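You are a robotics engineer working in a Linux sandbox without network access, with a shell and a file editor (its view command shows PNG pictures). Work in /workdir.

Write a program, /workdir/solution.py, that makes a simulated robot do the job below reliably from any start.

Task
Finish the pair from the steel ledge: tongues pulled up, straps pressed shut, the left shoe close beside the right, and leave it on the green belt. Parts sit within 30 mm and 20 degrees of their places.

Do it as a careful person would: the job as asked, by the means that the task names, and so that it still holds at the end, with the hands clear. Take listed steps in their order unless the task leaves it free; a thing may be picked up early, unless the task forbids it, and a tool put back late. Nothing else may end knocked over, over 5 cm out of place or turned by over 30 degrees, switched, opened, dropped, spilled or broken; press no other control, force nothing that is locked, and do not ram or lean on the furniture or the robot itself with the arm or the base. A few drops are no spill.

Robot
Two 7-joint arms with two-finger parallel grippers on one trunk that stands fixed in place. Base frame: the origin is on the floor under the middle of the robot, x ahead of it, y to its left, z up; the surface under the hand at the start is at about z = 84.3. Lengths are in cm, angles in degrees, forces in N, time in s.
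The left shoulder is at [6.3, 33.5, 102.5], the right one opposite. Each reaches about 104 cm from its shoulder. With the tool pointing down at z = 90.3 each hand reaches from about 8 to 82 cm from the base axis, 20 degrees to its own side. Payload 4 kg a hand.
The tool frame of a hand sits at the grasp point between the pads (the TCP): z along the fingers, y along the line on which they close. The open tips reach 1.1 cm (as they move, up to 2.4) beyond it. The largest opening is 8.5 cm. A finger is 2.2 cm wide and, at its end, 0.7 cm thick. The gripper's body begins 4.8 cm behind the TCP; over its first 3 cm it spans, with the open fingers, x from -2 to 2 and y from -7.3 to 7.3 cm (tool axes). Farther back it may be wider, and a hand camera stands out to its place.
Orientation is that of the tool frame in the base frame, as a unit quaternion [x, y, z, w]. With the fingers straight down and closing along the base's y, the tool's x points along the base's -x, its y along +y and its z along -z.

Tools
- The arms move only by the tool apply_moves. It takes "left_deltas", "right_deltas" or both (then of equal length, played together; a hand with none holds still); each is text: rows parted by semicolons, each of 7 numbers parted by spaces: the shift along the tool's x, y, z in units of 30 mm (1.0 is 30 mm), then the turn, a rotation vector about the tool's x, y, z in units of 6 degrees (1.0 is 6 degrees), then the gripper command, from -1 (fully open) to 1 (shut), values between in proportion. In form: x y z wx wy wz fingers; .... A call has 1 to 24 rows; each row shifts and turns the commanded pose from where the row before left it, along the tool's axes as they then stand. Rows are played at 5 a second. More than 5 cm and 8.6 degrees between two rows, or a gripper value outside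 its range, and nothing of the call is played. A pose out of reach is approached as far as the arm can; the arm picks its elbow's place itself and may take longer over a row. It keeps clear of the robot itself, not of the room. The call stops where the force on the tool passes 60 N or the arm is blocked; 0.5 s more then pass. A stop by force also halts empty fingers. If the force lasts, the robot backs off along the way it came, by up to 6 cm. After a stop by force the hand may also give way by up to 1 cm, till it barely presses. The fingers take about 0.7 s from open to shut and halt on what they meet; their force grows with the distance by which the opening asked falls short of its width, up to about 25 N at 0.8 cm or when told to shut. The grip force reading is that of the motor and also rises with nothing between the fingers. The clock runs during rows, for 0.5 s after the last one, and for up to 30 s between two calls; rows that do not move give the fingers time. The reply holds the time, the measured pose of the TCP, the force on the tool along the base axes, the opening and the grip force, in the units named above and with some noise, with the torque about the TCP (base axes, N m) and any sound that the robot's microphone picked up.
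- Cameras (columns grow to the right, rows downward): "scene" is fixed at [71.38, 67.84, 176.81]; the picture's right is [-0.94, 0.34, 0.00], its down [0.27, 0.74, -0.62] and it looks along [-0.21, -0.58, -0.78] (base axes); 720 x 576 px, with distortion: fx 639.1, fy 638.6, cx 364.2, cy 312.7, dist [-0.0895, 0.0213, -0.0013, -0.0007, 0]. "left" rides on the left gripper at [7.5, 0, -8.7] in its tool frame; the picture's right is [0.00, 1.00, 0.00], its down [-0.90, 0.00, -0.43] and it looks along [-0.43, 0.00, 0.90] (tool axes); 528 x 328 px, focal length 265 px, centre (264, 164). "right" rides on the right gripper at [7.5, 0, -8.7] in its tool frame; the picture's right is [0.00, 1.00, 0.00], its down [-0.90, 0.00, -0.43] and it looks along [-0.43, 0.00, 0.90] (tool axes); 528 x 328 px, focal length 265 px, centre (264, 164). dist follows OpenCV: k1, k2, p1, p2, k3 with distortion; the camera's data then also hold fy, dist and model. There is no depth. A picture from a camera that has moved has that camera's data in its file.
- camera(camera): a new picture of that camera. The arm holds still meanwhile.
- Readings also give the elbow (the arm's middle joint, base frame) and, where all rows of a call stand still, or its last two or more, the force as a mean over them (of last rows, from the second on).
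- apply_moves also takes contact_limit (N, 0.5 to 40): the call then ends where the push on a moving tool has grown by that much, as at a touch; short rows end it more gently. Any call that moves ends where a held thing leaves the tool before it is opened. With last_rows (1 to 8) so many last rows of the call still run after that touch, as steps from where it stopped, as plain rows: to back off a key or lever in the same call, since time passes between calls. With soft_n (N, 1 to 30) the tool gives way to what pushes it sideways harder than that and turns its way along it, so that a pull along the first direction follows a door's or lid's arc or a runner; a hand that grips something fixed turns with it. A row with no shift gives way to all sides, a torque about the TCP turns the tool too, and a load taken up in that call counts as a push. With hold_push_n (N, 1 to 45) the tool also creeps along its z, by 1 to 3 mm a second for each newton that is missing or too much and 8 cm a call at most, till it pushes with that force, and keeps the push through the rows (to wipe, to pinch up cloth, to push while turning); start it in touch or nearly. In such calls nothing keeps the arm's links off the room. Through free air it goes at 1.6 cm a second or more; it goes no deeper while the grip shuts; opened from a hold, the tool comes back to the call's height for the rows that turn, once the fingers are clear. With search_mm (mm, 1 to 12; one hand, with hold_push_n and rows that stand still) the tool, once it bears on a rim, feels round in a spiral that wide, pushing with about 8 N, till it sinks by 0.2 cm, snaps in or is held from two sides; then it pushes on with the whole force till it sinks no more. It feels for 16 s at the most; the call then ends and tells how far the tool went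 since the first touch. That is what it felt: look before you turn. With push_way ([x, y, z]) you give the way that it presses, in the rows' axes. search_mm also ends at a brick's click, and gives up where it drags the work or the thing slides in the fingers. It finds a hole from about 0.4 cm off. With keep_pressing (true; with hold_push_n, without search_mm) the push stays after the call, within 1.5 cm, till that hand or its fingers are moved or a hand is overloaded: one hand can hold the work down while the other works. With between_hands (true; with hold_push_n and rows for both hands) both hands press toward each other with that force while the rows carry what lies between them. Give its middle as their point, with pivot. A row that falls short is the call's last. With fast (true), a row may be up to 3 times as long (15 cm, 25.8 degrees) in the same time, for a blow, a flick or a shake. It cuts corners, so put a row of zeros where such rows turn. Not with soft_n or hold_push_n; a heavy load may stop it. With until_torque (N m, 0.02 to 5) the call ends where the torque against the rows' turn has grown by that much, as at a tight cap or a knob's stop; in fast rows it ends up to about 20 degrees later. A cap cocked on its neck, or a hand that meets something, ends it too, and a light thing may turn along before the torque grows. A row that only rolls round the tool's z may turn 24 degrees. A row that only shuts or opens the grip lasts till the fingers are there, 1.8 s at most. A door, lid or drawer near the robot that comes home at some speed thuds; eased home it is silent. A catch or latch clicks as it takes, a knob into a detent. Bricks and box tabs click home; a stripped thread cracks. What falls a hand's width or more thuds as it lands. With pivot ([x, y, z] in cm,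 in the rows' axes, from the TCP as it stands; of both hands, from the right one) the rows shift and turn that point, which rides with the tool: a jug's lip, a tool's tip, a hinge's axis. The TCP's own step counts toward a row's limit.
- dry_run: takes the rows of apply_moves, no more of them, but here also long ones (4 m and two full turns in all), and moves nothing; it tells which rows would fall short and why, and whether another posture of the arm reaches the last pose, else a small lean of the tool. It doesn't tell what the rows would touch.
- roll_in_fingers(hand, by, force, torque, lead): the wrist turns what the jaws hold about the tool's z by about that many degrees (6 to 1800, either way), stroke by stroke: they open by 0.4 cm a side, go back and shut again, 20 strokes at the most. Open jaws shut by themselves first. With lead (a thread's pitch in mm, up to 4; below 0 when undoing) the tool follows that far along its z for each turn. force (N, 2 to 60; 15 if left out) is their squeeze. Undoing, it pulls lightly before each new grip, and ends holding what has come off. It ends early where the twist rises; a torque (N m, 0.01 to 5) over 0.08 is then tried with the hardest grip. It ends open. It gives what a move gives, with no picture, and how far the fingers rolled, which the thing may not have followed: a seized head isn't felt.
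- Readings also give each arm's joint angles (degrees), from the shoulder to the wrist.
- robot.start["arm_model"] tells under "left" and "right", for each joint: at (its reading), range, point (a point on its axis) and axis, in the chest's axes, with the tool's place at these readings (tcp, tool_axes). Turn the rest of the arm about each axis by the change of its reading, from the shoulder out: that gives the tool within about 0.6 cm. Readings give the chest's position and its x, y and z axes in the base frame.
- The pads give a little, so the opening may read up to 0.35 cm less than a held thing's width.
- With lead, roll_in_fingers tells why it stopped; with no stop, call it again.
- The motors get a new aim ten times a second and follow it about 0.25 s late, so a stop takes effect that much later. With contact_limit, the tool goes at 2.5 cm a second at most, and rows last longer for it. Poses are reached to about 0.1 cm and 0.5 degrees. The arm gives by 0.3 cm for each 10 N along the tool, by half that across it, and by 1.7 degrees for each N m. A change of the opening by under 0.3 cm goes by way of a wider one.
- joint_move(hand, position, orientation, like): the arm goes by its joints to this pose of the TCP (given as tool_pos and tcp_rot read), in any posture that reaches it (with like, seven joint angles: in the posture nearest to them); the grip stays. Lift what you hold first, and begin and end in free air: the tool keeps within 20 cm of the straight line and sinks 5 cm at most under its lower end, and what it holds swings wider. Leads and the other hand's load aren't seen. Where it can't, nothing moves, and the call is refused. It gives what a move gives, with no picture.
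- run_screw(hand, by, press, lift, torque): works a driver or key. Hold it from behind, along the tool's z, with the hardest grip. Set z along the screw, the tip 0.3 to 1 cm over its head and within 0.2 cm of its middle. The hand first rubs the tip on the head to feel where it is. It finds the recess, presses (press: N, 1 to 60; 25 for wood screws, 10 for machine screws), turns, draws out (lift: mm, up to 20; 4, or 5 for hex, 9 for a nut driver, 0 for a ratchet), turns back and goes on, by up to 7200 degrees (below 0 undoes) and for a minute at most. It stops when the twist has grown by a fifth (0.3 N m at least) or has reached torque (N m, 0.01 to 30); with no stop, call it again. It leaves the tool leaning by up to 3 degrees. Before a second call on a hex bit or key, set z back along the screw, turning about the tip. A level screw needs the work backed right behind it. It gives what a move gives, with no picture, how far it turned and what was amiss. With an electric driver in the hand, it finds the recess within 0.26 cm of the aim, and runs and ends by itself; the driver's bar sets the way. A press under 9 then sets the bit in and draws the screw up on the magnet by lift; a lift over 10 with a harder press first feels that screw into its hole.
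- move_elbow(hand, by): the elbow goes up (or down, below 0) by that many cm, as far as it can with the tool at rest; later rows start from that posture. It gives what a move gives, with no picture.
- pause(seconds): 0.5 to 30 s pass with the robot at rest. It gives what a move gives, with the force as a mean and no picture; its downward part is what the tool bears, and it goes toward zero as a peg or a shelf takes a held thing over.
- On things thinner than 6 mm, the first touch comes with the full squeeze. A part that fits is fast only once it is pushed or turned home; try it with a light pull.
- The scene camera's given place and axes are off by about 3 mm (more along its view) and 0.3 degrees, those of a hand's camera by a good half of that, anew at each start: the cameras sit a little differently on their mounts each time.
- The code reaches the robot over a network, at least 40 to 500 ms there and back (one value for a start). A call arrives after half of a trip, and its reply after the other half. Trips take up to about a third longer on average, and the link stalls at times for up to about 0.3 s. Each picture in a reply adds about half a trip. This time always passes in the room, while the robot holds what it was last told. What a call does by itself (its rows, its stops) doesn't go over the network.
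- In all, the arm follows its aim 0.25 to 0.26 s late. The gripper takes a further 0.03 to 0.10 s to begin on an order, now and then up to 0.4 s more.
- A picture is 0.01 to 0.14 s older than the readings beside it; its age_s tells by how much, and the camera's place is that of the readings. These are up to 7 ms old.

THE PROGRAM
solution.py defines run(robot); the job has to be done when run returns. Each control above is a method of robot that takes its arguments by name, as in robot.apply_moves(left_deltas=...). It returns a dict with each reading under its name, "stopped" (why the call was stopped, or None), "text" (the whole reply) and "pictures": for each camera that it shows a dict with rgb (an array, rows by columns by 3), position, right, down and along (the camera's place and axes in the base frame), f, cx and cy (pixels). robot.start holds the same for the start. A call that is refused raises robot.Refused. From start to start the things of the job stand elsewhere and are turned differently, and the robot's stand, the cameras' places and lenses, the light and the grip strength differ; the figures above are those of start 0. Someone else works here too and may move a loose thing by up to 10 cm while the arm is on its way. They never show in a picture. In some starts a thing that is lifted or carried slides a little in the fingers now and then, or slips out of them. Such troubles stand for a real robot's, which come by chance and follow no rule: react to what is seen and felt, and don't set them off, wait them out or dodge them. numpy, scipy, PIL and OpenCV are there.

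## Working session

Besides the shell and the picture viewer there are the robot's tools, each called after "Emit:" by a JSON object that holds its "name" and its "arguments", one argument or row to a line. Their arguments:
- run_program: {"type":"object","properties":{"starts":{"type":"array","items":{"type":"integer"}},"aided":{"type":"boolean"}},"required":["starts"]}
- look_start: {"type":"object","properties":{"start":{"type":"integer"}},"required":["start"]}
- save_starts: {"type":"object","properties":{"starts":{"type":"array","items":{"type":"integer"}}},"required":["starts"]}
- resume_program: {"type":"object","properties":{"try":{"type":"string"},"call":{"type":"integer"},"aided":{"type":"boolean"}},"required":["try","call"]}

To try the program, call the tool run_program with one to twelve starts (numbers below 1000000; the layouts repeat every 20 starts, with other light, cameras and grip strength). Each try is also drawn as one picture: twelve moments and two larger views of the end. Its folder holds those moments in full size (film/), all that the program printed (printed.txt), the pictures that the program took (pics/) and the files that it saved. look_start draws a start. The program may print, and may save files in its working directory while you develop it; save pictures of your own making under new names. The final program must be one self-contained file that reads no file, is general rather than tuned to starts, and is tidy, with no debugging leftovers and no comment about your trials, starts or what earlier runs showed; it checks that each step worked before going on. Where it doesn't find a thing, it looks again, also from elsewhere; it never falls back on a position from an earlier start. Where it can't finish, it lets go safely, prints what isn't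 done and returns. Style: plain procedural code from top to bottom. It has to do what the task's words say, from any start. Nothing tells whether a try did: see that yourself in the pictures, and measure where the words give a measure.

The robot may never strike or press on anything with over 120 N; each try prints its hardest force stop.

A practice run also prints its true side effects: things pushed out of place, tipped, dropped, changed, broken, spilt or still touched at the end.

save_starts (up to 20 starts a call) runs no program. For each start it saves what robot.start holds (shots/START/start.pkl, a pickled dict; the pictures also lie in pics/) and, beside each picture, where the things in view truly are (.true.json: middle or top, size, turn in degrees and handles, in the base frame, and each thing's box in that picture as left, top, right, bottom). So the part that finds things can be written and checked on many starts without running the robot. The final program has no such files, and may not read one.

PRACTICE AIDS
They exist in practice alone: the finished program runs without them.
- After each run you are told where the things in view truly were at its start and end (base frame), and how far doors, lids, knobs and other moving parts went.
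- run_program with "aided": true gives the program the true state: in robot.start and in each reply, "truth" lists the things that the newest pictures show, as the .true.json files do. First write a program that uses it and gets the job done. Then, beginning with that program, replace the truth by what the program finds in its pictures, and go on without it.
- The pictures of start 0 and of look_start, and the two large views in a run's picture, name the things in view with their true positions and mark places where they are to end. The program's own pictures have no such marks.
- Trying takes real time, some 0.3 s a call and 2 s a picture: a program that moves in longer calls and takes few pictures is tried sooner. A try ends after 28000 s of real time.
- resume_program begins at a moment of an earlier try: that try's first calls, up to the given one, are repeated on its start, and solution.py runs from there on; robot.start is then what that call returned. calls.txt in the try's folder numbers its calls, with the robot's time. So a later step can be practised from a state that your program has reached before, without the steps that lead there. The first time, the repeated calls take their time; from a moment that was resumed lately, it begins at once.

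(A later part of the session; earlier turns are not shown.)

View /workdir/runs/022_start115/film.png

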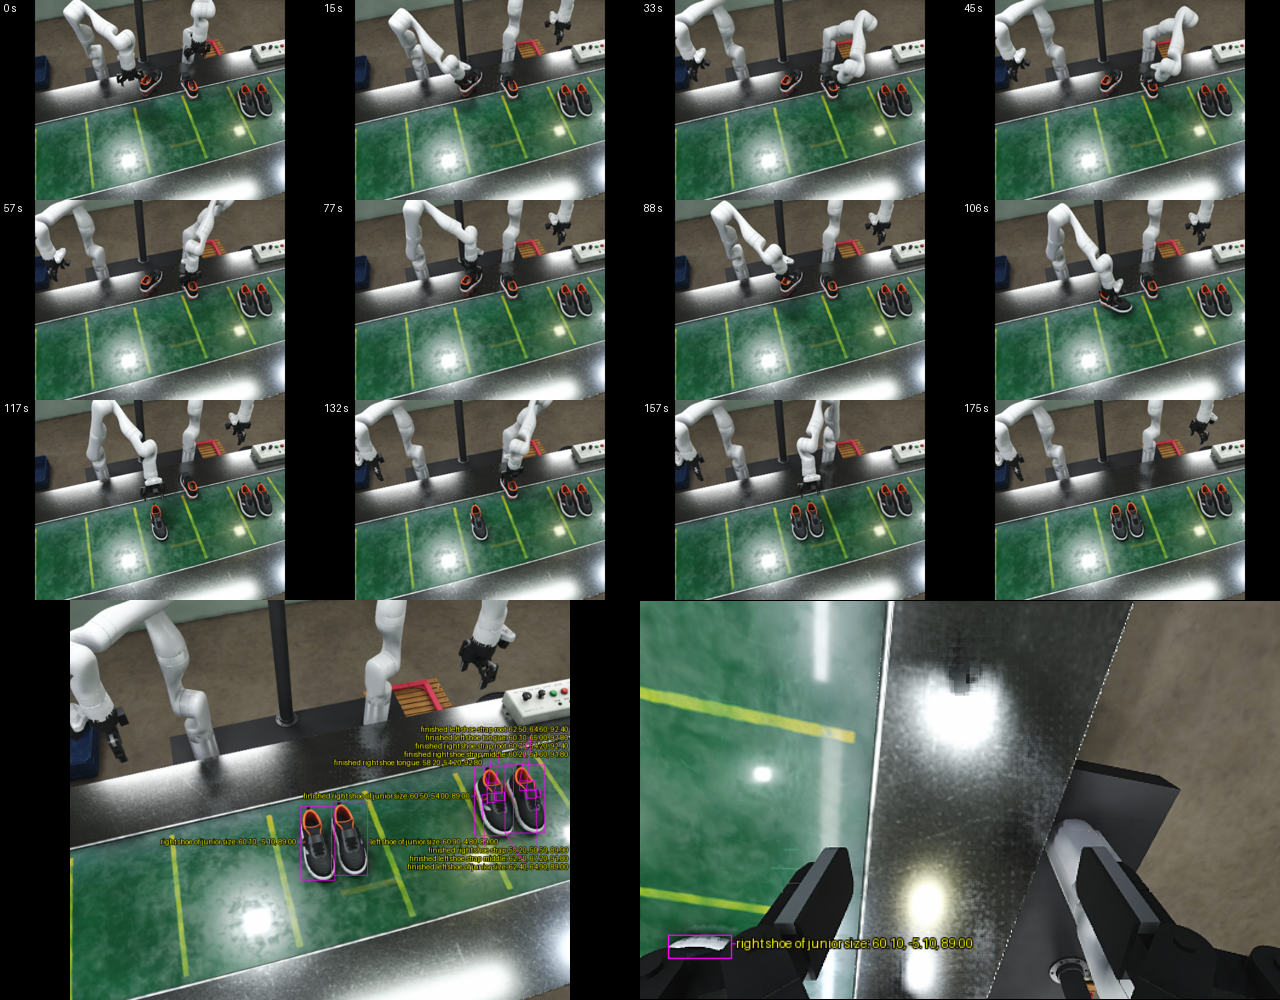

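Emit:
{"name": "run_program", "arguments": {
  "starts": [120,121,122,123,124,125,126,127,128,129]
}}

```text
start 120: the program ran to its end; ended at 195 s after 115 calls; force stops 0; side effects: none; picture: runs/023_start120/film.png
truly, at the start (base frame, cm): green belt top [70.0, -5.0, 84.3], turned -90.0 degrees; left shoe of junior size middle [37.0, 26.0, 89.7], turned 38.0 degrees; right shoe of junior size middle [33.7, -6.6, 89.7], turned 156.0 degrees; right shoe strap root middle [33.9, -6.9, 93.1], turned to 2.7 degrees (shut 0.0, open 28.0); left shoe strap middle middle [34.8, 24.9, 93.5], turned to 28.8 degrees (shut 0.0, open 54.0); left shoe tongue middle [38.3, 24.5, 92.2], turned to -55.0 degrees (shut 0.0, open -55.0); left shoe strap root middle [37.0, 26.4, 93.2], turned to 7.6 degrees (shut 0.0, open 33.0); right shoe tongue middle [34.6, -4.8, 92.2], turned to -55.0 degrees (shut 0.0, open -55.0); left shoe strap middle [33.0, 23.2, 93.2], turned to 32.0 degrees (shut 0.0, open 57.0); right shoe strap middle middle [31.5, -5.7, 92.9], turned to 11.0 degrees (shut 0.0, open 36.0); paper wad middle [33.2, -8.1, 88.5], turned 157.0 degrees; paper wad middle [35.9, 27.3, 88.5], turned 38.0 degrees; finished right shoe strap middle [64.2, 45.5, 89.9], turned to 0.1 degrees (shut 0.0, open 47.0); finished right shoe strap middle middle [65.2, 46.6, 91.8], turned to -0.0 degrees (shut 0.0, open 45.0); finished right shoe tongue middle [63.2, 49.2, 92.8], turned to -0.0 degrees (shut 0.0, open -55.0); finished right shoe strap root middle [65.7, 49.2, 92.4], turned to 0.0 degrees (shut 0.0, open 32.0)
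truly, at the end (base frame, cm): left shoe of junior size middle [66.0, 5.4, 89.0], turned -87.0 degrees; right shoe of junior size middle [65.7, -5.0, 89.0], turned -90.0 degrees; finished right shoe tongue middle [63.2, 49.2, 92.8], turned to -0.0 degrees (shut 0.0, open -55.0); finished right shoe strap root middle [65.7, 49.2, 92.4], turned to 0.0 degrees (shut 0.0, open 32.0); finished right shoe strap middle middle [65.2, 46.6, 91.8], turned to -0.0 degrees (shut 0.0, open 45.0); finished right shoe strap middle [64.2, 45.5, 89.9], turned to 0.1 degrees (shut 0.0, open 47.0); finished right shoe of junior size middle [65.5, 48.9, 89.0], turned -95.0 degrees
truly, parts that move: right shoe strap root turns from 0 (shut) to 28 (open) degrees: 2.7 at the start, 1.8 to 4.4 on the way, 4.3 at the end; left shoe strap middle turns from 0 (shut) to 54 (open) degrees: 28.8 at the start, 0.4 to 28.8 on the way, 1.5 at the end; left shoe tongue turns from 0 (shut) to -55 (open) degrees: -55 at the start, -55 to -3.8 on the way, -3.8 at the end; left shoe strap root turns from 0 (shut) to 33 (open) degrees: 7.6 at the start, 0.3 to 7.7 on the way, 0.3 at the end; right shoe tongue turns from 0 (shut) to -55 (open) degrees: -55 at the start, -55 to 12 on the way, 12 at the end; left shoe strap turns from 0 (shut) to 57 (open) degrees: 32 at the start, -3.5 to 32 on the way, -3.5 at the end; right shoe strap middle turns from 0 (shut) to 36 (open) degrees: 11 at the start, -4 to 11 on the way, -4 at the end; finished right shoe strap turns from 0 (shut) to 47 (open) degrees: 0.1 at the start, 0.1 to 0.1 on the way, 0.1 at the end
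The pair is finished and stands on the belt.

start 121: the program ran to its end; ended at 203 s after 124 calls; force stops 0; side effects: none; picture: runs/023_start121/film.png
truly, at the start (base frame, cm): green belt top [80.0, 0.0, 84.3], turned -90.0 degrees; left shoe of junior size middle [42.0, 33.0, 89.7], turned 145.0 degrees; right shoe of junior size middle [48.4, 9.6, 89.7], turned 57.0 degrees; left shoe strap middle middle [43.7, 31.3, 93.5], turned to 28.8 degrees (shut 0.0, open 54.0); left shoe strap root middle [41.6, 33.0, 93.2], turned to 7.6 degrees (shut 0.0, open 33.0); left shoe strap middle [45.9, 30.0, 93.2], turned to 32.0 degrees (shut 0.0, open 57.0); left shoe tongue middle [43.1, 34.7, 92.2], turned to -55.0 degrees (shut 0.0, open -55.0); right shoe strap middle middle [49.7, 11.7, 92.9], turned to 11.0 degrees (shut 0.0, open 36.0); right shoe strap root middle [48.1, 9.5, 93.1], turned to 2.7 degrees (shut 0.0, open 28.0); right shoe strap middle [51.3, 13.0, 91.5], turned to 20.0 degrees (shut 0.0, open 45.0); right shoe tongue middle [50.1, 8.5, 92.2], turned to -55.0 degrees (shut 0.0, open -55.0); paper wad middle [47.0, 10.4, 88.5], turned 58.0 degrees
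truly, at the end (base frame, cm): green belt top [80.0, 0.0, 84.3], turned -90.0 degrees; left shoe of junior size middle [72.4, 5.1, 89.0], turned -90.0 degrees; right shoe of junior size middle [72.3, -5.0, 89.0], turned -89.0 degrees
truly, parts that move: left shoe strap middle turns from 0 (shut) to 54 (open) degrees: 28.8 at the start, 0.4 to 28.8 on the way, 0.6 at the end; left shoe strap root turns from 0 (shut) to 33 (open) degrees: 7.6 at the start, -0.3 to 7.6 on the way, 0.3 at the end; left shoe strap turns from 0 (shut) to 57 (open) degrees: 32 at the start, -2.8 to 32 on the way, -2.1 at the end; left shoe tongue turns from 0 (shut) to -55 (open) degrees: -55 at the start, -55 to 4.8 on the way, 4.8 at the end; right shoe strap middle turns from 0 (shut) to 36 (open) degrees: 11 at the start, -0.6 to 11 on the way, -0.6 at the end; right shoe strap root turns from 0 (shut) to 28 (open) degrees: 2.7 at the start, -1.4 to 2.7 on the way, -0.6 at the end; right shoe strap turns from 0 (shut) to 45 (open) degrees: 20 at the start, 2.4 to 20 on the way, 7.3 at the end; right shoe tongue turns from 0 (shut) to -55 (open) degrees: -55 at the start, -55 to -3.2 on the way, -3.3 at the end
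The pair is finished and stands on the belt.

start 122: the program ran to its end; ended at 184 s after 107 calls; force stops 0; side effects: none; picture: runs/023_start122/film.png
truly, at the start (base frame, cm): green belt top [75.0, -10.0, 84.3], turned -90.0 degrees; left shoe of junior size middle [44.6, 24.6, 89.7], turned -108.0 degrees; right shoe of junior size middle [41.0, -10.8, 89.7], turned 49.0 degrees; left shoe strap root middle [44.7, 24.2, 93.2], turned to 7.6 degrees (shut 0.0, open 33.0); left shoe strap middle middle [45.8, 26.7, 93.5], turned to 28.8 degrees (shut 0.0, open 54.0); left shoe tongue middle [42.7, 25.1, 92.2], turned to -55.0 degrees (shut 0.0, open -55.0); left shoe strap middle [46.4, 29.2, 93.2], turned to 32.0 degrees (shut 0.0, open 57.0); paper wad middle [46.1, 24.1, 88.5], turned -108.0 degrees; right shoe strap root middle [40.7, -10.9, 93.1], turned to 2.7 degrees (shut 0.0, open 28.0); right shoe tongue middle [42.5, -12.2, 92.2], turned to -55.0 degrees (shut 0.0, open -55.0); right shoe strap middle middle [42.5, -8.9, 92.9], turned to 11.0 degrees (shut 0.0, open 36.0); right shoe strap middle [44.3, -7.8, 91.5], turned to 20.0 degrees (shut 0.0, open 45.0); paper wad middle [39.7, -9.9, 88.5], turned 50.0 degrees; finished right shoe strap middle [69.2, 40.5, 89.9], turned to 0.1 degrees (shut 0.0, open 47.0); finished right shoe tongue middle [68.2, 44.2, 92.8], turned to -0.0 degrees (shut 0.0, open -55.0); finished right shoe strap middle middle [70.2, 41.6, 91.8], turned to -0.0 degrees (shut 0.0, open 45.0)
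truly, at the end (base frame, cm): green belt top [75.0, -10.0, 84.3], turned -90.0 degrees; left shoe of junior size middle [67.0, 4.8, 89.0], turned -90.0 degrees; right shoe of junior size middle [67.1, -5.1, 89.0], turned -90.0 degrees; finished right shoe tongue middle [68.2, 44.2, 92.8], turned to -0.0 degrees (shut 0.0, open -55.0)
truly, parts that move: left shoe strap root turns from 0 (shut) to 33 (open) degrees: 7.6 at the start, -2 to 7.6 on the way, -1.4 at the end; left shoe strap middle turns from 0 (shut) to 54 (open) degrees: 28.8 at the start, 1.3 to 28.8 on the way, 1.3 at the end; left shoe tongue turns from 0 (shut) to -55 (open) degrees: -55 at the start, -55 to 12 on the way, 11.9 at the end; left shoe strap turns from 0 (shut) to 57 (open) degrees: 32 at the start, -2.7 to 32 on the way, 1.5 at the end; right shoe strap root turns from 0 (shut) to 28 (open) degrees: 2.7 at the start, 0.9 to 2.7 on the way, 1.8 at the end; right shoe tongue turns from 0 (shut) to -55 (open) degrees: -55 at the start, -55 to 4.4 on the way, 4.4 at the end; right shoe strap middle turns from 0 (shut) to 36 (open) degrees: 11 at the start, -3.4 to 11 on the way, -3.4 at the end; right shoe strap turns from 0 (shut) to 45 (open) degrees: 20 at the start, -1.1 to 20 on the way, 3.2 at the end
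The pair is finished and stands on the belt.

start 123: the program ran to its end; ended at 208 s after 103 calls; force stops 0; side effects: none; picture: runs/023_start123/film.png
truly, at the start (base frame, cm): green belt top [80.0, -10.0, 84.3], turned -90.0 degrees; left shoe of junior size middle [48.7, 21.0, 89.7], turned -97.0 degrees; right shoe of junior size middle [53.7, -2.5, 89.7], turned -71.0 degrees; left shoe strap root middle [48.9, 20.7, 93.2], turned to 7.6 degrees (shut 0.0, open 33.0); left shoe strap middle middle [49.4, 23.4, 93.5], turned to 28.8 degrees (shut 0.0, open 54.0); left shoe tongue middle [46.7, 21.2, 92.2], turned to -55.0 degrees (shut 0.0, open -55.0); left shoe strap middle [49.5, 25.9, 93.2], turned to 32.0 degrees (shut 0.0, open 57.0); paper wad middle [50.3, 20.9, 88.5], turned -97.0 degrees; right shoe strap middle middle [54.6, -4.7, 92.9], turned to 11.0 degrees (shut 0.0, open 36.0); right shoe strap middle [54.6, -6.8, 91.5], turned to 20.0 degrees (shut 0.0, open 45.0); right shoe tongue middle [51.8, -3.1, 92.1], turned to -55.0 degrees (shut 0.0, open -55.0); right shoe strap root middle [53.8, -2.2, 93.1], turned to 2.7 degrees (shut 0.0, open 28.0); paper wad middle [55.1, -1.8, 88.4], turned -70.0 degrees
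truly, at the end (base frame, cm): green belt top [80.0, -10.0, 84.3], turned -90.0 degrees; left shoe of junior size middle [72.0, 4.8, 89.0], turned -87.0 degrees; right shoe of junior size middle [71.6, -5.2, 89.0], turned -89.0 degrees
truly, parts that move: left shoe strap root turns from 0 (shut) to 33 (open) degrees: 7.6 at the start, -2 to 8 on the way, -1.6 at the end; left shoe strap middle turns from 0 (shut) to 54 (open) degrees: 28.8 at the start, 0.5 to 28.8 on the way, 1.5 at the end; left shoe tongue turns from 0 (shut) to -55 (open) degrees: -55 at the start, -55 to 8 on the way, 8 at the end; left shoe strap turns from 0 (shut) to 57 (open) degrees: 32 at the start, -1.2 to 32 on the way, 2.2 at the end; right shoe strap middle turns from 0 (shut) to 36 (open) degrees: 11 at the start, -3.1 to 11 on the way, -3.1 at the end; right shoe strap turns from 0 (shut) to 45 (open) degrees: 20 at the start, -1.5 to 20 on the way, 3.2 at the end; right shoe tongue turns from 0 (shut) to -55 (open) degrees: -55 at the start, -55 to -2.1 on the way, -2.1 at the end; right shoe strap root turns from 0 (shut) to 28 (open) degrees: 2.7 at the start, 0.8 to 3.5 on the way, 1.6 at the end
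The pair is finished and stands on the belt.

start 124: the program ran to its end; ended at 229 s after 119 calls; force stops 0; side effects: none; picture: runs/023_start124/film.png
truly, at the start (base frame, cm): green belt top [65.0, -10.0, 84.3], turned -90.0 degrees; left shoe of junior size middle [36.6, 10.3, 89.7], turned 147.0 degrees; right shoe of junior size middle [30.1, -14.8, 89.7], turned -59.0 degrees; left shoe strap middle middle [38.4, 8.6, 93.5], turned to 28.8 degrees (shut 0.0, open 54.0); left shoe strap root middle [36.2, 10.2, 93.2], turned to 7.6 degrees (shut 0.0, open 33.0); left shoe strap middle [40.6, 7.4, 93.2], turned to 32.0 degrees (shut 0.0, open 57.0); left shoe tongue middle [37.6, 12.0, 92.2], turned to -55.0 degrees (shut 0.0, open -55.0); right shoe strap middle [31.9, -18.9, 91.5], turned to 20.0 degrees (shut 0.0, open 45.0); right shoe strap middle middle [31.4, -16.8, 92.9], turned to 11.0 degrees (shut 0.0, open 36.0); right shoe strap root middle [30.1, -14.5, 93.1], turned to 2.7 degrees (shut 0.0, open 28.0); paper wad middle [35.8, 8.9, 88.5], turned 147.0 degrees; right shoe tongue middle [28.3, -15.8, 92.2], turned to -55.0 degrees (shut 0.0, open -55.0)
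truly, at the end (base frame, cm): green belt top [65.0, -10.0, 84.3], turned -90.0 degrees; left shoe of junior size middle [60.2, 5.4, 89.0], turned -89.0 degrees; right shoe of junior size middle [60.3, -4.8, 89.0], turned -89.0 degrees; finished right shoe tongue middle [58.2, 44.2, 92.8], turned to -0.0 degrees (shut 0.0, open -55.0); finished left shoe tongue middle [60.1, 55.0, 92.8], turned to -0.0 degrees (shut 0.0, open -55.0); finished right shoe strap root middle [60.7, 44.2, 92.4], turned to 0.0 degrees (shut 0.0, open 32.0); finished right shoe strap middle middle [60.2, 41.6, 91.8], turned to -0.0 degrees (shut 0.0, open 45.0); finished right shoe strap middle [59.2, 40.5, 89.9], turned to 0.1 degrees (shut 0.0, open 47.0); finished right shoe of junior size middle [60.5, 43.9, 89.0], turned -95.0 degrees; finished left shoe of junior size middle [62.4, 54.8, 89.0], turned -94.0 degrees
truly, parts that move: left shoe strap middle turns from 0 (shut) to 54 (open) degrees: 28.8 at the start, 1.4 to 28.8 on the way, 1.5 at the end; left shoe strap root turns from 0 (shut) to 33 (open) degrees: 7.6 at the start, -0.7 to 7.6 on the way, -0.6 at the end; left shoe strap turns from 0 (shut) to 57 (open) degrees: 32 at the start, -2.8 to 32 on the way, -2 at the end; left shoe tongue turns from 0 (shut) to -55 (open) degrees: -55 at the start, -55 to -3.6 on the way, -3.7 at the end; right shoe strap turns from 0 (shut) to 45 (open) degrees: 20 at the start, 2.6 to 20 on the way, 7.3 at the end; right shoe strap middle turns from 0 (shut) to 36 (open) degrees: 11 at the start, -0.6 to 11 on the way, -0.6 at the end; right shoe strap root turns from 0 (shut) to 28 (open) degrees: 2.7 at the start, -1.4 to 2.7 on the way, -0.7 at the end; right shoe tongue turns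 from 0 (shut) to -55 (open) degrees: -55 at the start, -55 to 6.7 on the way, 6.6 at the end
The pair is finished and stands on the belt.

start 125: the program ran to its end; ended at 187 s after 103 calls; force stops 0; side effects: none; picture: runs/023_start125/film.png
truly, at the start (base frame, cm): green belt top [65.0, -10.0, 84.3], turned -90.0 degrees; left shoe of junior size middle [37.4, 20.9, 89.7], turned -117.0 degrees; right shoe of junior size middle [29.6, 2.5, 89.7], turned -78.0 degrees; left shoe strap root middle [37.5, 20.6, 93.2], turned to 7.6 degrees (shut 0.0, open 33.0); left shoe strap middle middle [38.9, 22.9, 93.5], turned to 28.8 degrees (shut 0.0, open 54.0); left shoe tongue middle [35.6, 21.7, 92.2], turned to -55.0 degrees (shut 0.0, open -55.0); left shoe strap middle [39.8, 25.2, 93.2], turned to 32.0 degrees (shut 0.0, open 57.0); right shoe strap root middle [29.7, 2.8, 93.1], turned to 2.8 degrees (shut 0.0, open 28.0); right shoe strap middle middle [30.2, 0.1, 92.9], turned to 11.0 degrees (shut 0.0, open 36.0); right shoe tongue middle [27.6, 2.1, 92.2], turned to -55.0 degrees (shut 0.0, open -55.0); paper wad middle [38.8, 20.2, 88.5], turned -117.0 degrees; right shoe strap middle [30.0, -2.0, 91.5], turned to 20.0 degrees (shut 0.0, open 45.0); paper wad middle [31.1, 3.0, 88.5], turned -77.0 degrees
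truly, at the end (base frame, cm): green belt top [65.0, -10.0, 84.3], turned -90.0 degrees; left shoe of junior size middle [60.8, 5.7, 89.0], turned -89.0 degrees; right shoe of junior size middle [60.6, -4.9, 89.0], turned -90.0 degrees; finished right shoe tongue middle [58.2, 44.2, 92.8], turned to -0.0 degrees (shut 0.0, open -55.0); finished right shoe strap root middle [60.7, 44.2, 92.4], turned to 0.0 degrees (shut 0.0, open 32.0); finished right shoe strap middle middle [60.2, 41.6, 91.8], turned to -0.0 degrees (shut 0.0, open 45.0); finished right shoe strap middle [59.2, 40.5, 89.9], turned to 0.1 degrees (shut 0.0, open 47.0); finished right shoe of junior size middle [60.5, 43.9, 89.0], turned -95.0 degrees
truly, parts that move: left shoe strap root turns from 0 (shut) to 33 (open) degrees: 7.6 at the start, 2 to 7.7 on the way, 6.4 at the end; left shoe strap middle turns from 0 (shut) to 54 (open) degrees: 28.8 at the start, -4 to 28.8 on the way, -4 at the end; left shoe tongue turns from 0 (shut) to -55 (open) degrees: -55 at the start, -55 to -3.7 on the way, -3.7 at the end; left shoe strap turns from 0 (shut) to 57 (open) degrees: 32 at the start, -4 to 32 on the way, -3.9 at the end; right shoe strap root turns from 0 (shut) to 28 (open) degrees: 2.8 at the start, -0.6 to 2.9 on the way, 0.4 at the end; right shoe strap middle turns from 0 (shut) to 36 (open) degrees: 11 at the start, -1.6 to 11 on the way, -1.6 at the end; right shoe tongue turns from 0 (shut) to -55 (open) degrees: -55 at the start, -55 to 3.9 on the way, 3.8 at the end; right shoe strap turns from 0 (shut) to 45 (open) degrees: 20 at the start, -1.6 to 20 on the way, 3.4 at the end
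The pair is finished and stands on the belt.

start 126: the program ran to its end; ended at 209 s after 120 calls; force stops 0; side effects: none; picture: runs/023_start126/film.png
truly, at the start (base frame, cm): green belt top [70.0, -5.0, 84.3], turned -90.0 degrees; left shoe of junior size middle [33.0, 28.8, 89.7], turned -21.0 degrees; right shoe of junior size middle [43.2, -1.7, 89.7], turned 129.0 degrees; left shoe strap root middle [33.3, 28.9, 93.2], turned to 7.6 degrees (shut 0.0, open 33.0); left shoe tongue middle [32.3, 26.9, 92.2], turned to -55.0 degrees (shut 0.0, open -55.0); left shoe strap middle middle [30.9, 30.1, 93.5], turned to 28.8 degrees (shut 0.0, open 54.0); right shoe strap middle [40.8, 2.1, 91.5], turned to 20.0 degrees (shut 0.0, open 45.0); right shoe strap middle middle [41.6, 0.2, 92.9], turned to 11.0 degrees (shut 0.0, open 36.0); right shoe tongue middle [44.8, -0.4, 92.1], turned to -55.0 degrees (shut 0.0, open -55.0); right shoe strap root middle [43.2, -2.0, 93.1], turned to 2.7 degrees (shut 0.0, open 28.0); left shoe strap middle [28.5, 30.8, 93.2], turned to 32.0 degrees (shut 0.0, open 57.0); paper wad middle [33.5, 30.3, 88.5], turned -21.0 degrees; paper wad middle [42.0, -2.8, 88.5], turned 130.0 degrees; finished right shoe strap middle [64.2, 45.5, 89.9], turned to 0.1 degrees (shut 0.0, open 47.0); finished right shoe strap middle middle [65.2, 46.6, 91.8], turned to -0.0 degrees (shut 0.0, open 45.0); finished right shoe tongue middle [63.2, 49.2, 92.8], turned to -0.0 degrees (shut 0.0, open -55.0)
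truly, at the end (base frame, cm): green belt top [70.0, -5.0, 84.3], turned -90.0 degrees; left shoe of junior size middle [65.7, 5.3, 89.0], turned -87.0 degrees; right shoe of junior size middle [65.6, -5.0, 89.0], turned -90.0 degrees; finished right shoe tongue middle [63.2, 49.2, 92.8], turned to -0.0 degrees (shut 0.0, open -55.0); finished left shoe tongue middle [65.1, 60.0, 92.8], turned to -0.0 degrees (shut 0.0, open -55.0); finished right shoe strap root middle [65.7, 49.2, 92.4], turned to 0.0 degrees (shut 0.0, open 32.0); finished right shoe strap middle middle [65.2, 46.6, 91.8], turned to -0.0 degrees (shut 0.0, open 45.0); finished right shoe of junior size middle [65.5, 48.9, 89.0], turned -95.0 degrees
truly, parts that move: left shoe strap root turns from 0 (shut) to 33 (open) degrees: 7.6 at the start, 0.6 to 7.6 on the way, 3.4 at the end; left shoe tongue turns from 0 (shut) to -55 (open) degrees: -55 at the start, -55 to 5.2 on the way, 5.2 at the end; left shoe strap middle turns from 0 (shut) to 54 (open) degrees: 28.8 at the start, -4 to 28.8 on the way, -1.2 at the end; right shoe strap turns from 0 (shut) to 45 (open) degrees: 20 at the start, 0 to 20 on the way, 0.8 at the end; right shoe strap middle turns from 0 (shut) to 36 (open) degrees: 11 at the start, -4 to 11 on the way, -3.6 at the end; right shoe tongue turns from 0 (shut) to -55 (open) degrees: -55 at the start, -55 to 6.7 on the way, 6.7 at the end; right shoe strap root turns from 0 (shut) to 28 (open) degrees: 2.7 at the start, 1.6 to 3.1 on the way, 2.8 at the end; left shoe strap turns from 0 (shut) to 57 (open) degrees: 32 at the start, -3.8 to 32 on the way, -3.8 at the end
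The pair is finished and stands on the belt.

start 127: the program ran to its end; ended at 190 s after 104 calls; force stops 0; side effects: none; picture: runs/023_start127/film.png
truly, at the start (base frame, cm): green belt top [65.0, 0.0, 84.3], turned -90.0 degrees; left shoe of junior size middle [38.4, 26.6, 89.7], turned 151.0 degrees; right shoe of junior size middle [30.7, -0.2, 89.7], turned 134.0 degrees; left shoe strap middle middle [40.3, 25.0, 93.5], turned to 28.8 degrees (shut 0.0, open 54.0); left shoe strap middle [42.6, 24.0, 93.2], turned to 32.0 degrees (shut 0.0, open 57.0); left shoe strap root middle [38.1, 26.5, 93.2], turned to 7.6 degrees (shut 0.0, open 33.0); left shoe tongue middle [39.3, 28.3, 92.1], turned to -55.0 degrees (shut 0.0, open -55.0); right shoe strap root middle [30.7, -0.5, 93.1], turned to 2.7 degrees (shut 0.0, open 28.0); right shoe tongue middle [32.2, 1.2, 92.2], turned to -55.0 degrees (shut 0.0, open -55.0); right shoe strap middle middle [28.9, 1.5, 92.9], turned to 11.0 degrees (shut 0.0, open 36.0); paper wad middle [37.7, 25.1, 88.5], turned 151.0 degrees; paper wad middle [29.6, -1.4, 88.5], turned 135.0 degrees; right shoe strap middle [28.0, 3.4, 91.5], turned to 20.0 degrees (shut 0.0, open 45.0); finished right shoe strap middle [59.2, 50.5, 89.9], turned to 0.1 degrees (shut 0.0, open 47.0); finished right shoe strap middle middle [60.2, 51.6, 91.8], turned to -0.0 degrees (shut 0.0, open 45.0); finished right shoe tongue middle [58.2, 54.2, 92.8], turned to -0.0 degrees (shut 0.0, open -55.0)
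truly, at the end (base frame, cm): green belt top [65.0, 0.0, 84.3], turned -90.0 degrees; left shoe of junior size middle [60.7, 5.3, 89.0], turned -90.0 degrees; right shoe of junior size middle [60.7, -5.0, 89.0], turned -90.0 degrees; finished right shoe tongue middle [58.2, 54.2, 92.8], turned to -0.0 degrees (shut 0.0, open -55.0); finished right shoe strap middle middle [60.2, 51.6, 91.8], turned to -0.0 degrees (shut 0.0, open 45.0); finished right shoe strap root middle [60.7, 54.2, 92.4], turned to 0.0 degrees (shut 0.0, open 32.0); finished right shoe strap middle [59.2, 50.5, 89.9], turned to 0.1 degrees (shut 0.0, open 47.0); finished right shoe of junior size middle [60.5, 53.9, 89.0], turned -95.0 degrees
truly, parts that move: left shoe strap middle turns from 0 (shut) to 54 (open) degrees: 28.8 at the start, -1.5 to 28.8 on the way, -0.7 at the end; left shoe strap turns from 0 (shut) to 57 (open) degrees: 32 at the start, -3.1 to 32 on the way, -3 at the end; left shoe strap root turns from 0 (shut) to 33 (open) degrees: 7.6 at the start, -0.5 to 7.6 on the way, 2.3 at the end; left shoe tongue turns from 0 (shut) to -55 (open) degrees: -55 at the start, -55 to 12 on the way, 12 at the end; right shoe strap root turns from 0 (shut) to 28 (open) degrees: 2.7 at the start, 0 to 2.7 on the way, 0.8 at the end; right shoe tongue turns from 0 (shut) to -55 (open) degrees: -55 at the start, -55 to 9.2 on the way, 9.2 at the end; right shoe strap middle turns from 0 (shut) to 36 (open) degrees: 11 at the start, -2.1 to 11 on the way, -2.1 at the end; right shoe strap turns from 0 (shut) to 45 (open) degrees: 20 at the start, -1.4 to 20 on the way, 3.3 at the end
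The pair is finished and stands on the belt.

start 128: the program ran to its end; ended at 238 s after 115 calls; force stops 0; side effects: none; picture: runs/023_start128/film.png
truly, at the start (base frame, cm): green belt top [65.0, -5.0, 84.3], turned -90.0 degrees; left shoe of junior size middle [27.1, 20.0, 89.7], turned 165.0 degrees; right shoe of junior size middle [32.7, -1.1, 89.7], turned -101.0 degrees; left shoe strap middle [31.8, 18.5, 93.2], turned to 32.0 degrees (shut 0.0, open 57.0); left shoe strap middle middle [29.3, 18.9, 93.5], turned to 28.8 degrees (shut 0.0, open 54.0); left shoe strap root middle [26.8, 19.8, 93.2], turned to 7.6 degrees (shut 0.0, open 33.0); left shoe tongue middle [27.6, 21.9, 92.2], turned to -55.0 degrees (shut 0.0, open -55.0); right shoe strap middle middle [32.4, -3.5, 92.9], turned to 11.0 degrees (shut 0.0, open 36.0); right shoe strap middle [31.3, -5.3, 91.5], turned to 20.0 degrees (shut 0.0, open 45.0); right shoe strap root middle [33.0, -0.9, 93.1], turned to 2.7 degrees (shut 0.0, open 28.0); right shoe tongue middle [30.8, -0.7, 92.2], turned to -55.0 degrees (shut 0.0, open -55.0); paper wad middle [26.7, 18.4, 88.5], turned 165.0 degrees; paper wad middle [34.3, -1.3, 88.5], turned -100.0 degrees
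truly, at the end (base frame, cm): green belt top [65.0, -5.0, 84.3], turned -90.0 degrees; left shoe of junior size middle [60.6, 5.2, 89.0], turned -90.0 degrees; right shoe of junior size middle [60.6, -4.9, 89.0], turned -90.0 degrees; finished right shoe tongue middle [58.2, 49.2, 92.8], turned to -0.0 degrees (shut 0.0, open -55.0); finished left shoe tongue middle [60.1, 60.0, 92.8], turned to -0.0 degrees (shut 0.0, open -55.0); finished right shoe strap root middle [60.7, 49.2, 92.4], turned to 0.0 degrees (shut 0.0, open 32.0); finished right shoe strap middle middle [60.2, 46.6, 91.8], turned to -0.0 degrees (shut 0.0, open 45.0); finished right shoe of junior size middle [60.5, 49.0, 89.0], turned -95.0 degrees; finished left shoe of junior size middle [62.4, 59.9, 89.0], turned -94.0 degrees
truly, parts that move: left shoe strap turns from 0 (shut) to 57 (open) degrees: 32 at the start, -3.6 to 32 on the way, -3.6 at the end; left shoe strap middle turns from 0 (shut) to 54 (open) degrees: 28.8 at the start, -2.4 to 28.8 on the way, -0.7 at the end; left shoe strap root turns from 0 (shut) to 33 (open) degrees: 7.6 at the start, 2.6 to 7.7 on the way, 2.7 at the end; left shoe tongue turns from 0 (shut) to -55 (open) degrees: -55 at the start, -55 to 12 on the way, 12 at the end; right shoe strap middle turns from 0 (shut) to 36 (open) degrees: 11 at the start, -2.9 to 11 on the way, -2.9 at the end; right shoe strap turns from 0 (shut) to 45 (open) degrees: 20 at the start, -0.5 to 20 on the way, 1 at the end; right shoe strap root turns from 0 (shut) to 28 (open) degrees: 2.7 at the start, 1.8 to 3.1 on the way, 2 at the end; right shoe tongue turns from 0 (shut) to -55 (open) degrees: -55 at the start, -55 to 3 on the way, 3 at the end
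The pair is finished and stands on the belt.

start 129: the program ran to its end; ended at 208 s after 105 calls; force stops 0; side effects: none; picture: runs/023_start129/film.png
truly, at the start (base frame, cm): green belt top [75.0, -10.0, 84.3], turned -90.0 degrees; left shoe of junior size middle [44.8, 22.8, 89.7], turned 89.0 degrees; right shoe of junior size middle [36.3, 3.4, 89.7], turned 155.0 degrees; right shoe strap middle middle [34.0, 4.3, 92.9], turned to 11.0 degrees (shut 0.0, open 36.0); right shoe strap root middle [36.4, 3.1, 93.1], turned to 2.7 degrees (shut 0.0, open 28.0); right shoe tongue middle [37.1, 5.2, 92.2], turned to -55.0 degrees (shut 0.0, open -55.0); left shoe strap middle [44.5, 17.9, 93.2], turned to 32.0 degrees (shut 0.0, open 57.0); left shoe strap middle middle [44.3, 20.4, 93.5], turned to 28.8 degrees (shut 0.0, open 54.0); right shoe strap middle [32.5, 5.7, 91.5], turned to 20.0 degrees (shut 0.0, open 45.0); left shoe strap root middle [44.6, 23.1, 93.2], turned to 7.6 degrees (shut 0.0, open 33.0); left shoe tongue middle [46.8, 22.8, 92.1], turned to -55.0 degrees (shut 0.0, open -55.0); paper wad middle [35.7, 1.9, 88.5], turned 156.0 degrees
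truly, at the end (base frame, cm): green belt top [75.0, -10.0, 84.3], turned -90.0 degrees; left shoe of junior size middle [67.4, 5.0, 89.0], turned -89.0 degrees; right shoe of junior size middle [67.2, -4.9, 89.0], turned -90.0 degrees; finished right shoe tongue middle [68.2, 44.2, 92.8], turned to -0.0 degrees (shut 0.0, open -55.0)
truly, parts that move: right shoe strap middle turns from 0 (shut) to 36 (open) degrees: 11 at the start, -4 to 11 on the way, -4 at the end; right shoe strap root turns from 0 (shut) to 28 (open) degrees: 2.7 at the start, 2.2 to 4.1 on the way, 4 at the end; right shoe tongue turns from 0 (shut) to -55 (open) degrees: -55 at the start, -55 to 4.7 on the way, 4.7 at the end; left shoe strap turns from 0 (shut) to 57 (open) degrees: 32 at the start, -2.8 to 32 on the way, 1.5 at the end; left shoe strap middle turns from 0 (shut) to 54 (open) degrees: 28.8 at the start, 0.8 to 28.8 on the way, 0.8 at the end; right shoe strap turns from 0 (shut) to 45 (open) degrees: 20 at the start, -1 to 20 on the way, -0.5 at the end; left shoe strap root turns from 0 (shut) to 33 (open) degrees: 7.6 at the start, -1.8 to 7.7 on the way, -1 at the end; left shoe tongue turns from 0 (shut) to -55 (open) degrees: -55 at the start, -55 to 2.4 on the way, 2.4 at the end
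The pair is finished and stands on the belt.
```

```bash
cd /workdir && ls runs/023_start121 runs/023_start121/pics | head -60; head -c 2500 runs/023_start121/calls.txt; echo; cat runs/023_start121/printed.txt
```

```text
runs/023_start121:
calls.txt
film
film.png
pics
printed.txt
solution.py

runs/023_start121/pics:
000_left.json
000_left.png
000_right.json
000_right.png
000_scene.json
000_scene.png
004_right.json
004_right.png
007_right.json
007_right.png
020_right.json
020_right.png
025_left.json
025_left.png
029_left.json
029_left.png
037_left.json
037_left.png
041_left.json
041_left.png
044_left.json
044_left.png
052_left.json
052_left.png
056_left.json
056_left.png
059_left.json
059_left.png
068_left.json
068_left.png
072_left.json
072_left.png
075_left.json
075_left.png
084_left.json
084_left.png
085_scene.json
085_scene.png
090_right.json
090_right.png
094_right.json
094_right.png
110_right.json
110_right.png
111_scene.json
111_scene.png
116_left.json
116_left.png
119_left.json
119_left.png
133_left.json
1 4.9 s joint_move
2 8.1 s joint_move
3 8.2 s camera
4 10.3 s apply_moves
5 10.4 s dry_run
6 10.5 s camera
7 12.0 s apply_moves
8 15.4 s apply_moves
9 17.7 s apply_moves
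10 19.9 s apply_moves
11 20.9 s apply_moves
12 23.2 s apply_moves
13 24.8 s apply_moves
14 26.6 s apply_moves
15 27.6 s apply_moves
16 27.7 s camera
17 28.9 s apply_moves
18 33.2 s joint_move
19 36.0 s joint_move
20 36.1 s camera
21 38.3 s apply_moves
22 38.4 s dry_run
23 38.4 s camera
24 41.4 s apply_moves
25 44.7 s apply_moves
26 48.5 s apply_moves
27 50.9 s apply_moves
28 52.1 s apply_moves
29 52.1 s camera
30 54.0 s apply_moves
31 56.9 s joint_move
32 57.0 s camera
33 59.1 s apply_moves
34 59.2 s dry_run
35 59.3 s camera
36 62.3 s apply_moves
37 65.6 s apply_moves
38 69.0 s apply_moves
39 71.4 s apply_moves
40 72.8 s apply_moves
41 72.9 s camera
42 73.3 s dry_run
43 74.9 s apply_moves
44 75.0 s camera
45 76.8 s apply_moves
46 76.9 s dry_run
47 76.9 s camera
48 78.8 s apply_moves
49 82.6 s apply_moves
50 84.6 s apply_moves
51 86.0 s apply_moves
52 87.8 s apply_moves
53 89.3 s apply_moves
54 89.4 s camera
55 91.4 s apply_moves
56 94.1 s joint_move
57 94.2 s camera
58 96.3 s apply_moves
59 96.3 s dry_run
60 96.4 s camera
61 98.3 s apply_moves
62 102.2 s apply_moves
63 104.8 s apply_moves
64 106.6 s apply_moves
65 108.4 s apply_moves
66 110.0 s apply_moves
67 110.1 s camera
68 110.3 s camera
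69 116.1 s apply_moves
70 118.9 s joint_move
71 123.1 s joint_move
72 123.2 s camera
73 125.3 s apply_moves
74 125.3 s dry_run
75 125.4 s camera
76 127.1 s apply_moves
77 130.6 s apply_moves
78 132.9 s apply_moves
79 135.1 s apply_moves
80 137.3 s apply_moves
81 139.7 s apply_moves
82 141.9 s apply_moves
83 142.9 s apply_moves
84 145.8 s apply_moves
85 147.2 s apply_moves
86 148.9 s apply_moves
87 150.1 s apply_moves
88 150.2 s camera
89 150.6 s camera
90 152.7 s apply_moves
91 157.2 s joint_move
92 159.4 s joint_move
93 159.5 s camera
94 161.2 s apply_moves
95 161.3 s dry_run
96 161.4 s camera
97 163.3 s apply_moves
98 166.7 s apply_moves
99 168.8 s apply_moves
100 171.0 s apply_moves
101 173.2 s apply_moves
102 175.4 s apply_moves
103 176.3 s apply_moves
104 179.4 s apply_moves
105 180.7 s apply_moves
106 182.5 s apply_moves
107 184.3 s apply_moves
108 184.4 s camera
109 184.8 s dry_run
110 186.4 s apply_moves
111 186.5 s camera
112 188.3 s apply_moves
113 188.4 s camera
114 189.9 s apply_moves
115 190.0 s camera
116 190.4 s dry_run
117 192.4 s apply_moves
118 192.5 s camera
119 194.3 s apply_moves
1
The pair is finished and stands on the belt.
```

View /workdir/runs/023_start121/film.png

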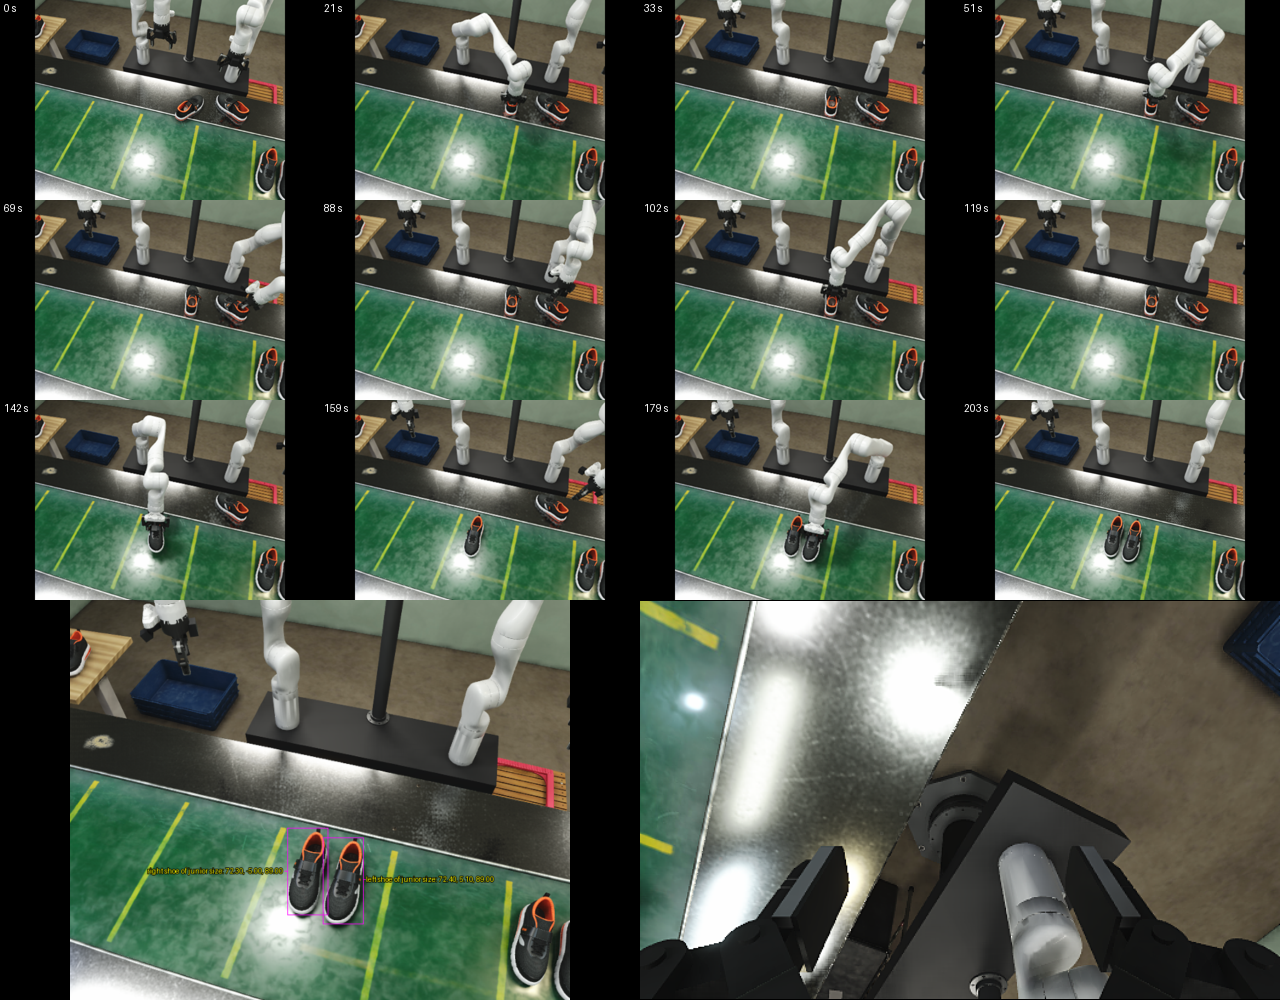

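```bash
cd /workdir && python3 - <<'E'
import glob
for d in sorted(glob.glob('runs/02[23]_start*')):
    s=''
    for l in open(d+'/calls.txt'):
        p=l.split()
        if len(p)>=4: s+={'joint_move':'J','camera':'c','apply_moves':'m','dry_run':'d'}.get(p[3],'?')
    scenes=len(glob.glob(d+'/pics/*scene.png'))-1
    import re
    steps=[len(x) for x in re.findall('m{3,}',s)]
    print(d[5:],len(s),'scene pics',scenes,'runs of moves',steps)
E
cmp solution.py dev/main.py && cmp solution.py runs/023_start129/solution.py && echo same
```

```text
022_start110 103 scene pics 2 runs of moves [5, 5, 6, 6, 10, 10]
022_start111 103 scene pics 2 runs of moves [5, 5, 6, 6, 11, 10]
022_start112 119 scene pics 3 runs of moves [5, 5, 6, 6, 10, 9, 9]
022_start113 105 scene pics 2 runs of moves [5, 5, 6, 6, 10, 10]
022_start114 107 scene pics 2 runs of moves [5, 5, 6, 6, 11, 11]
022_start115 109 scene pics 2 runs of moves [5, 5, 6, 6, 11, 12]
022_start116 104 scene pics 2 runs of moves [5, 5, 6, 6, 9, 10]
022_start117 104 scene pics 2 runs of moves [5, 5, 6, 6, 11, 11]
022_start118 102 scene pics 2 runs of moves [5, 5, 6, 6, 9, 10]
022_start119 103 scene pics 2 runs of moves [5, 5, 6, 6, 10, 10]
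023_start120 115 scene pics 2 runs of moves [5, 5, 5, 6, 6, 10, 11]
023_start121 124 scene pics 2 runs of moves [9, 5, 5, 6, 6, 12, 11]
023_start122 107 scene pics 2 runs of moves [5, 5, 6, 6, 11, 10]
023_start123 103 scene pics 2 runs of moves [5, 5, 6, 6, 9, 9]
023_start124 119 scene pics 2 runs of moves [9, 5, 5, 6, 6, 10, 11]
023_start125 103 scene pics 2 runs of moves [5, 5, 6, 6, 10, 10]
023_start126 120 scene pics 3 runs of moves [5, 5, 6, 6, 11, 8, 10]
023_start127 104 scene pics 2 runs of moves [5, 5, 6, 6, 11, 10]
023_start128 115 scene pics 2 runs of moves [5, 5, 5, 6, 6, 10, 10]
023_start129 105 scene pics 2 runs of moves [5, 5, 6, 6, 10, 12]
same
```

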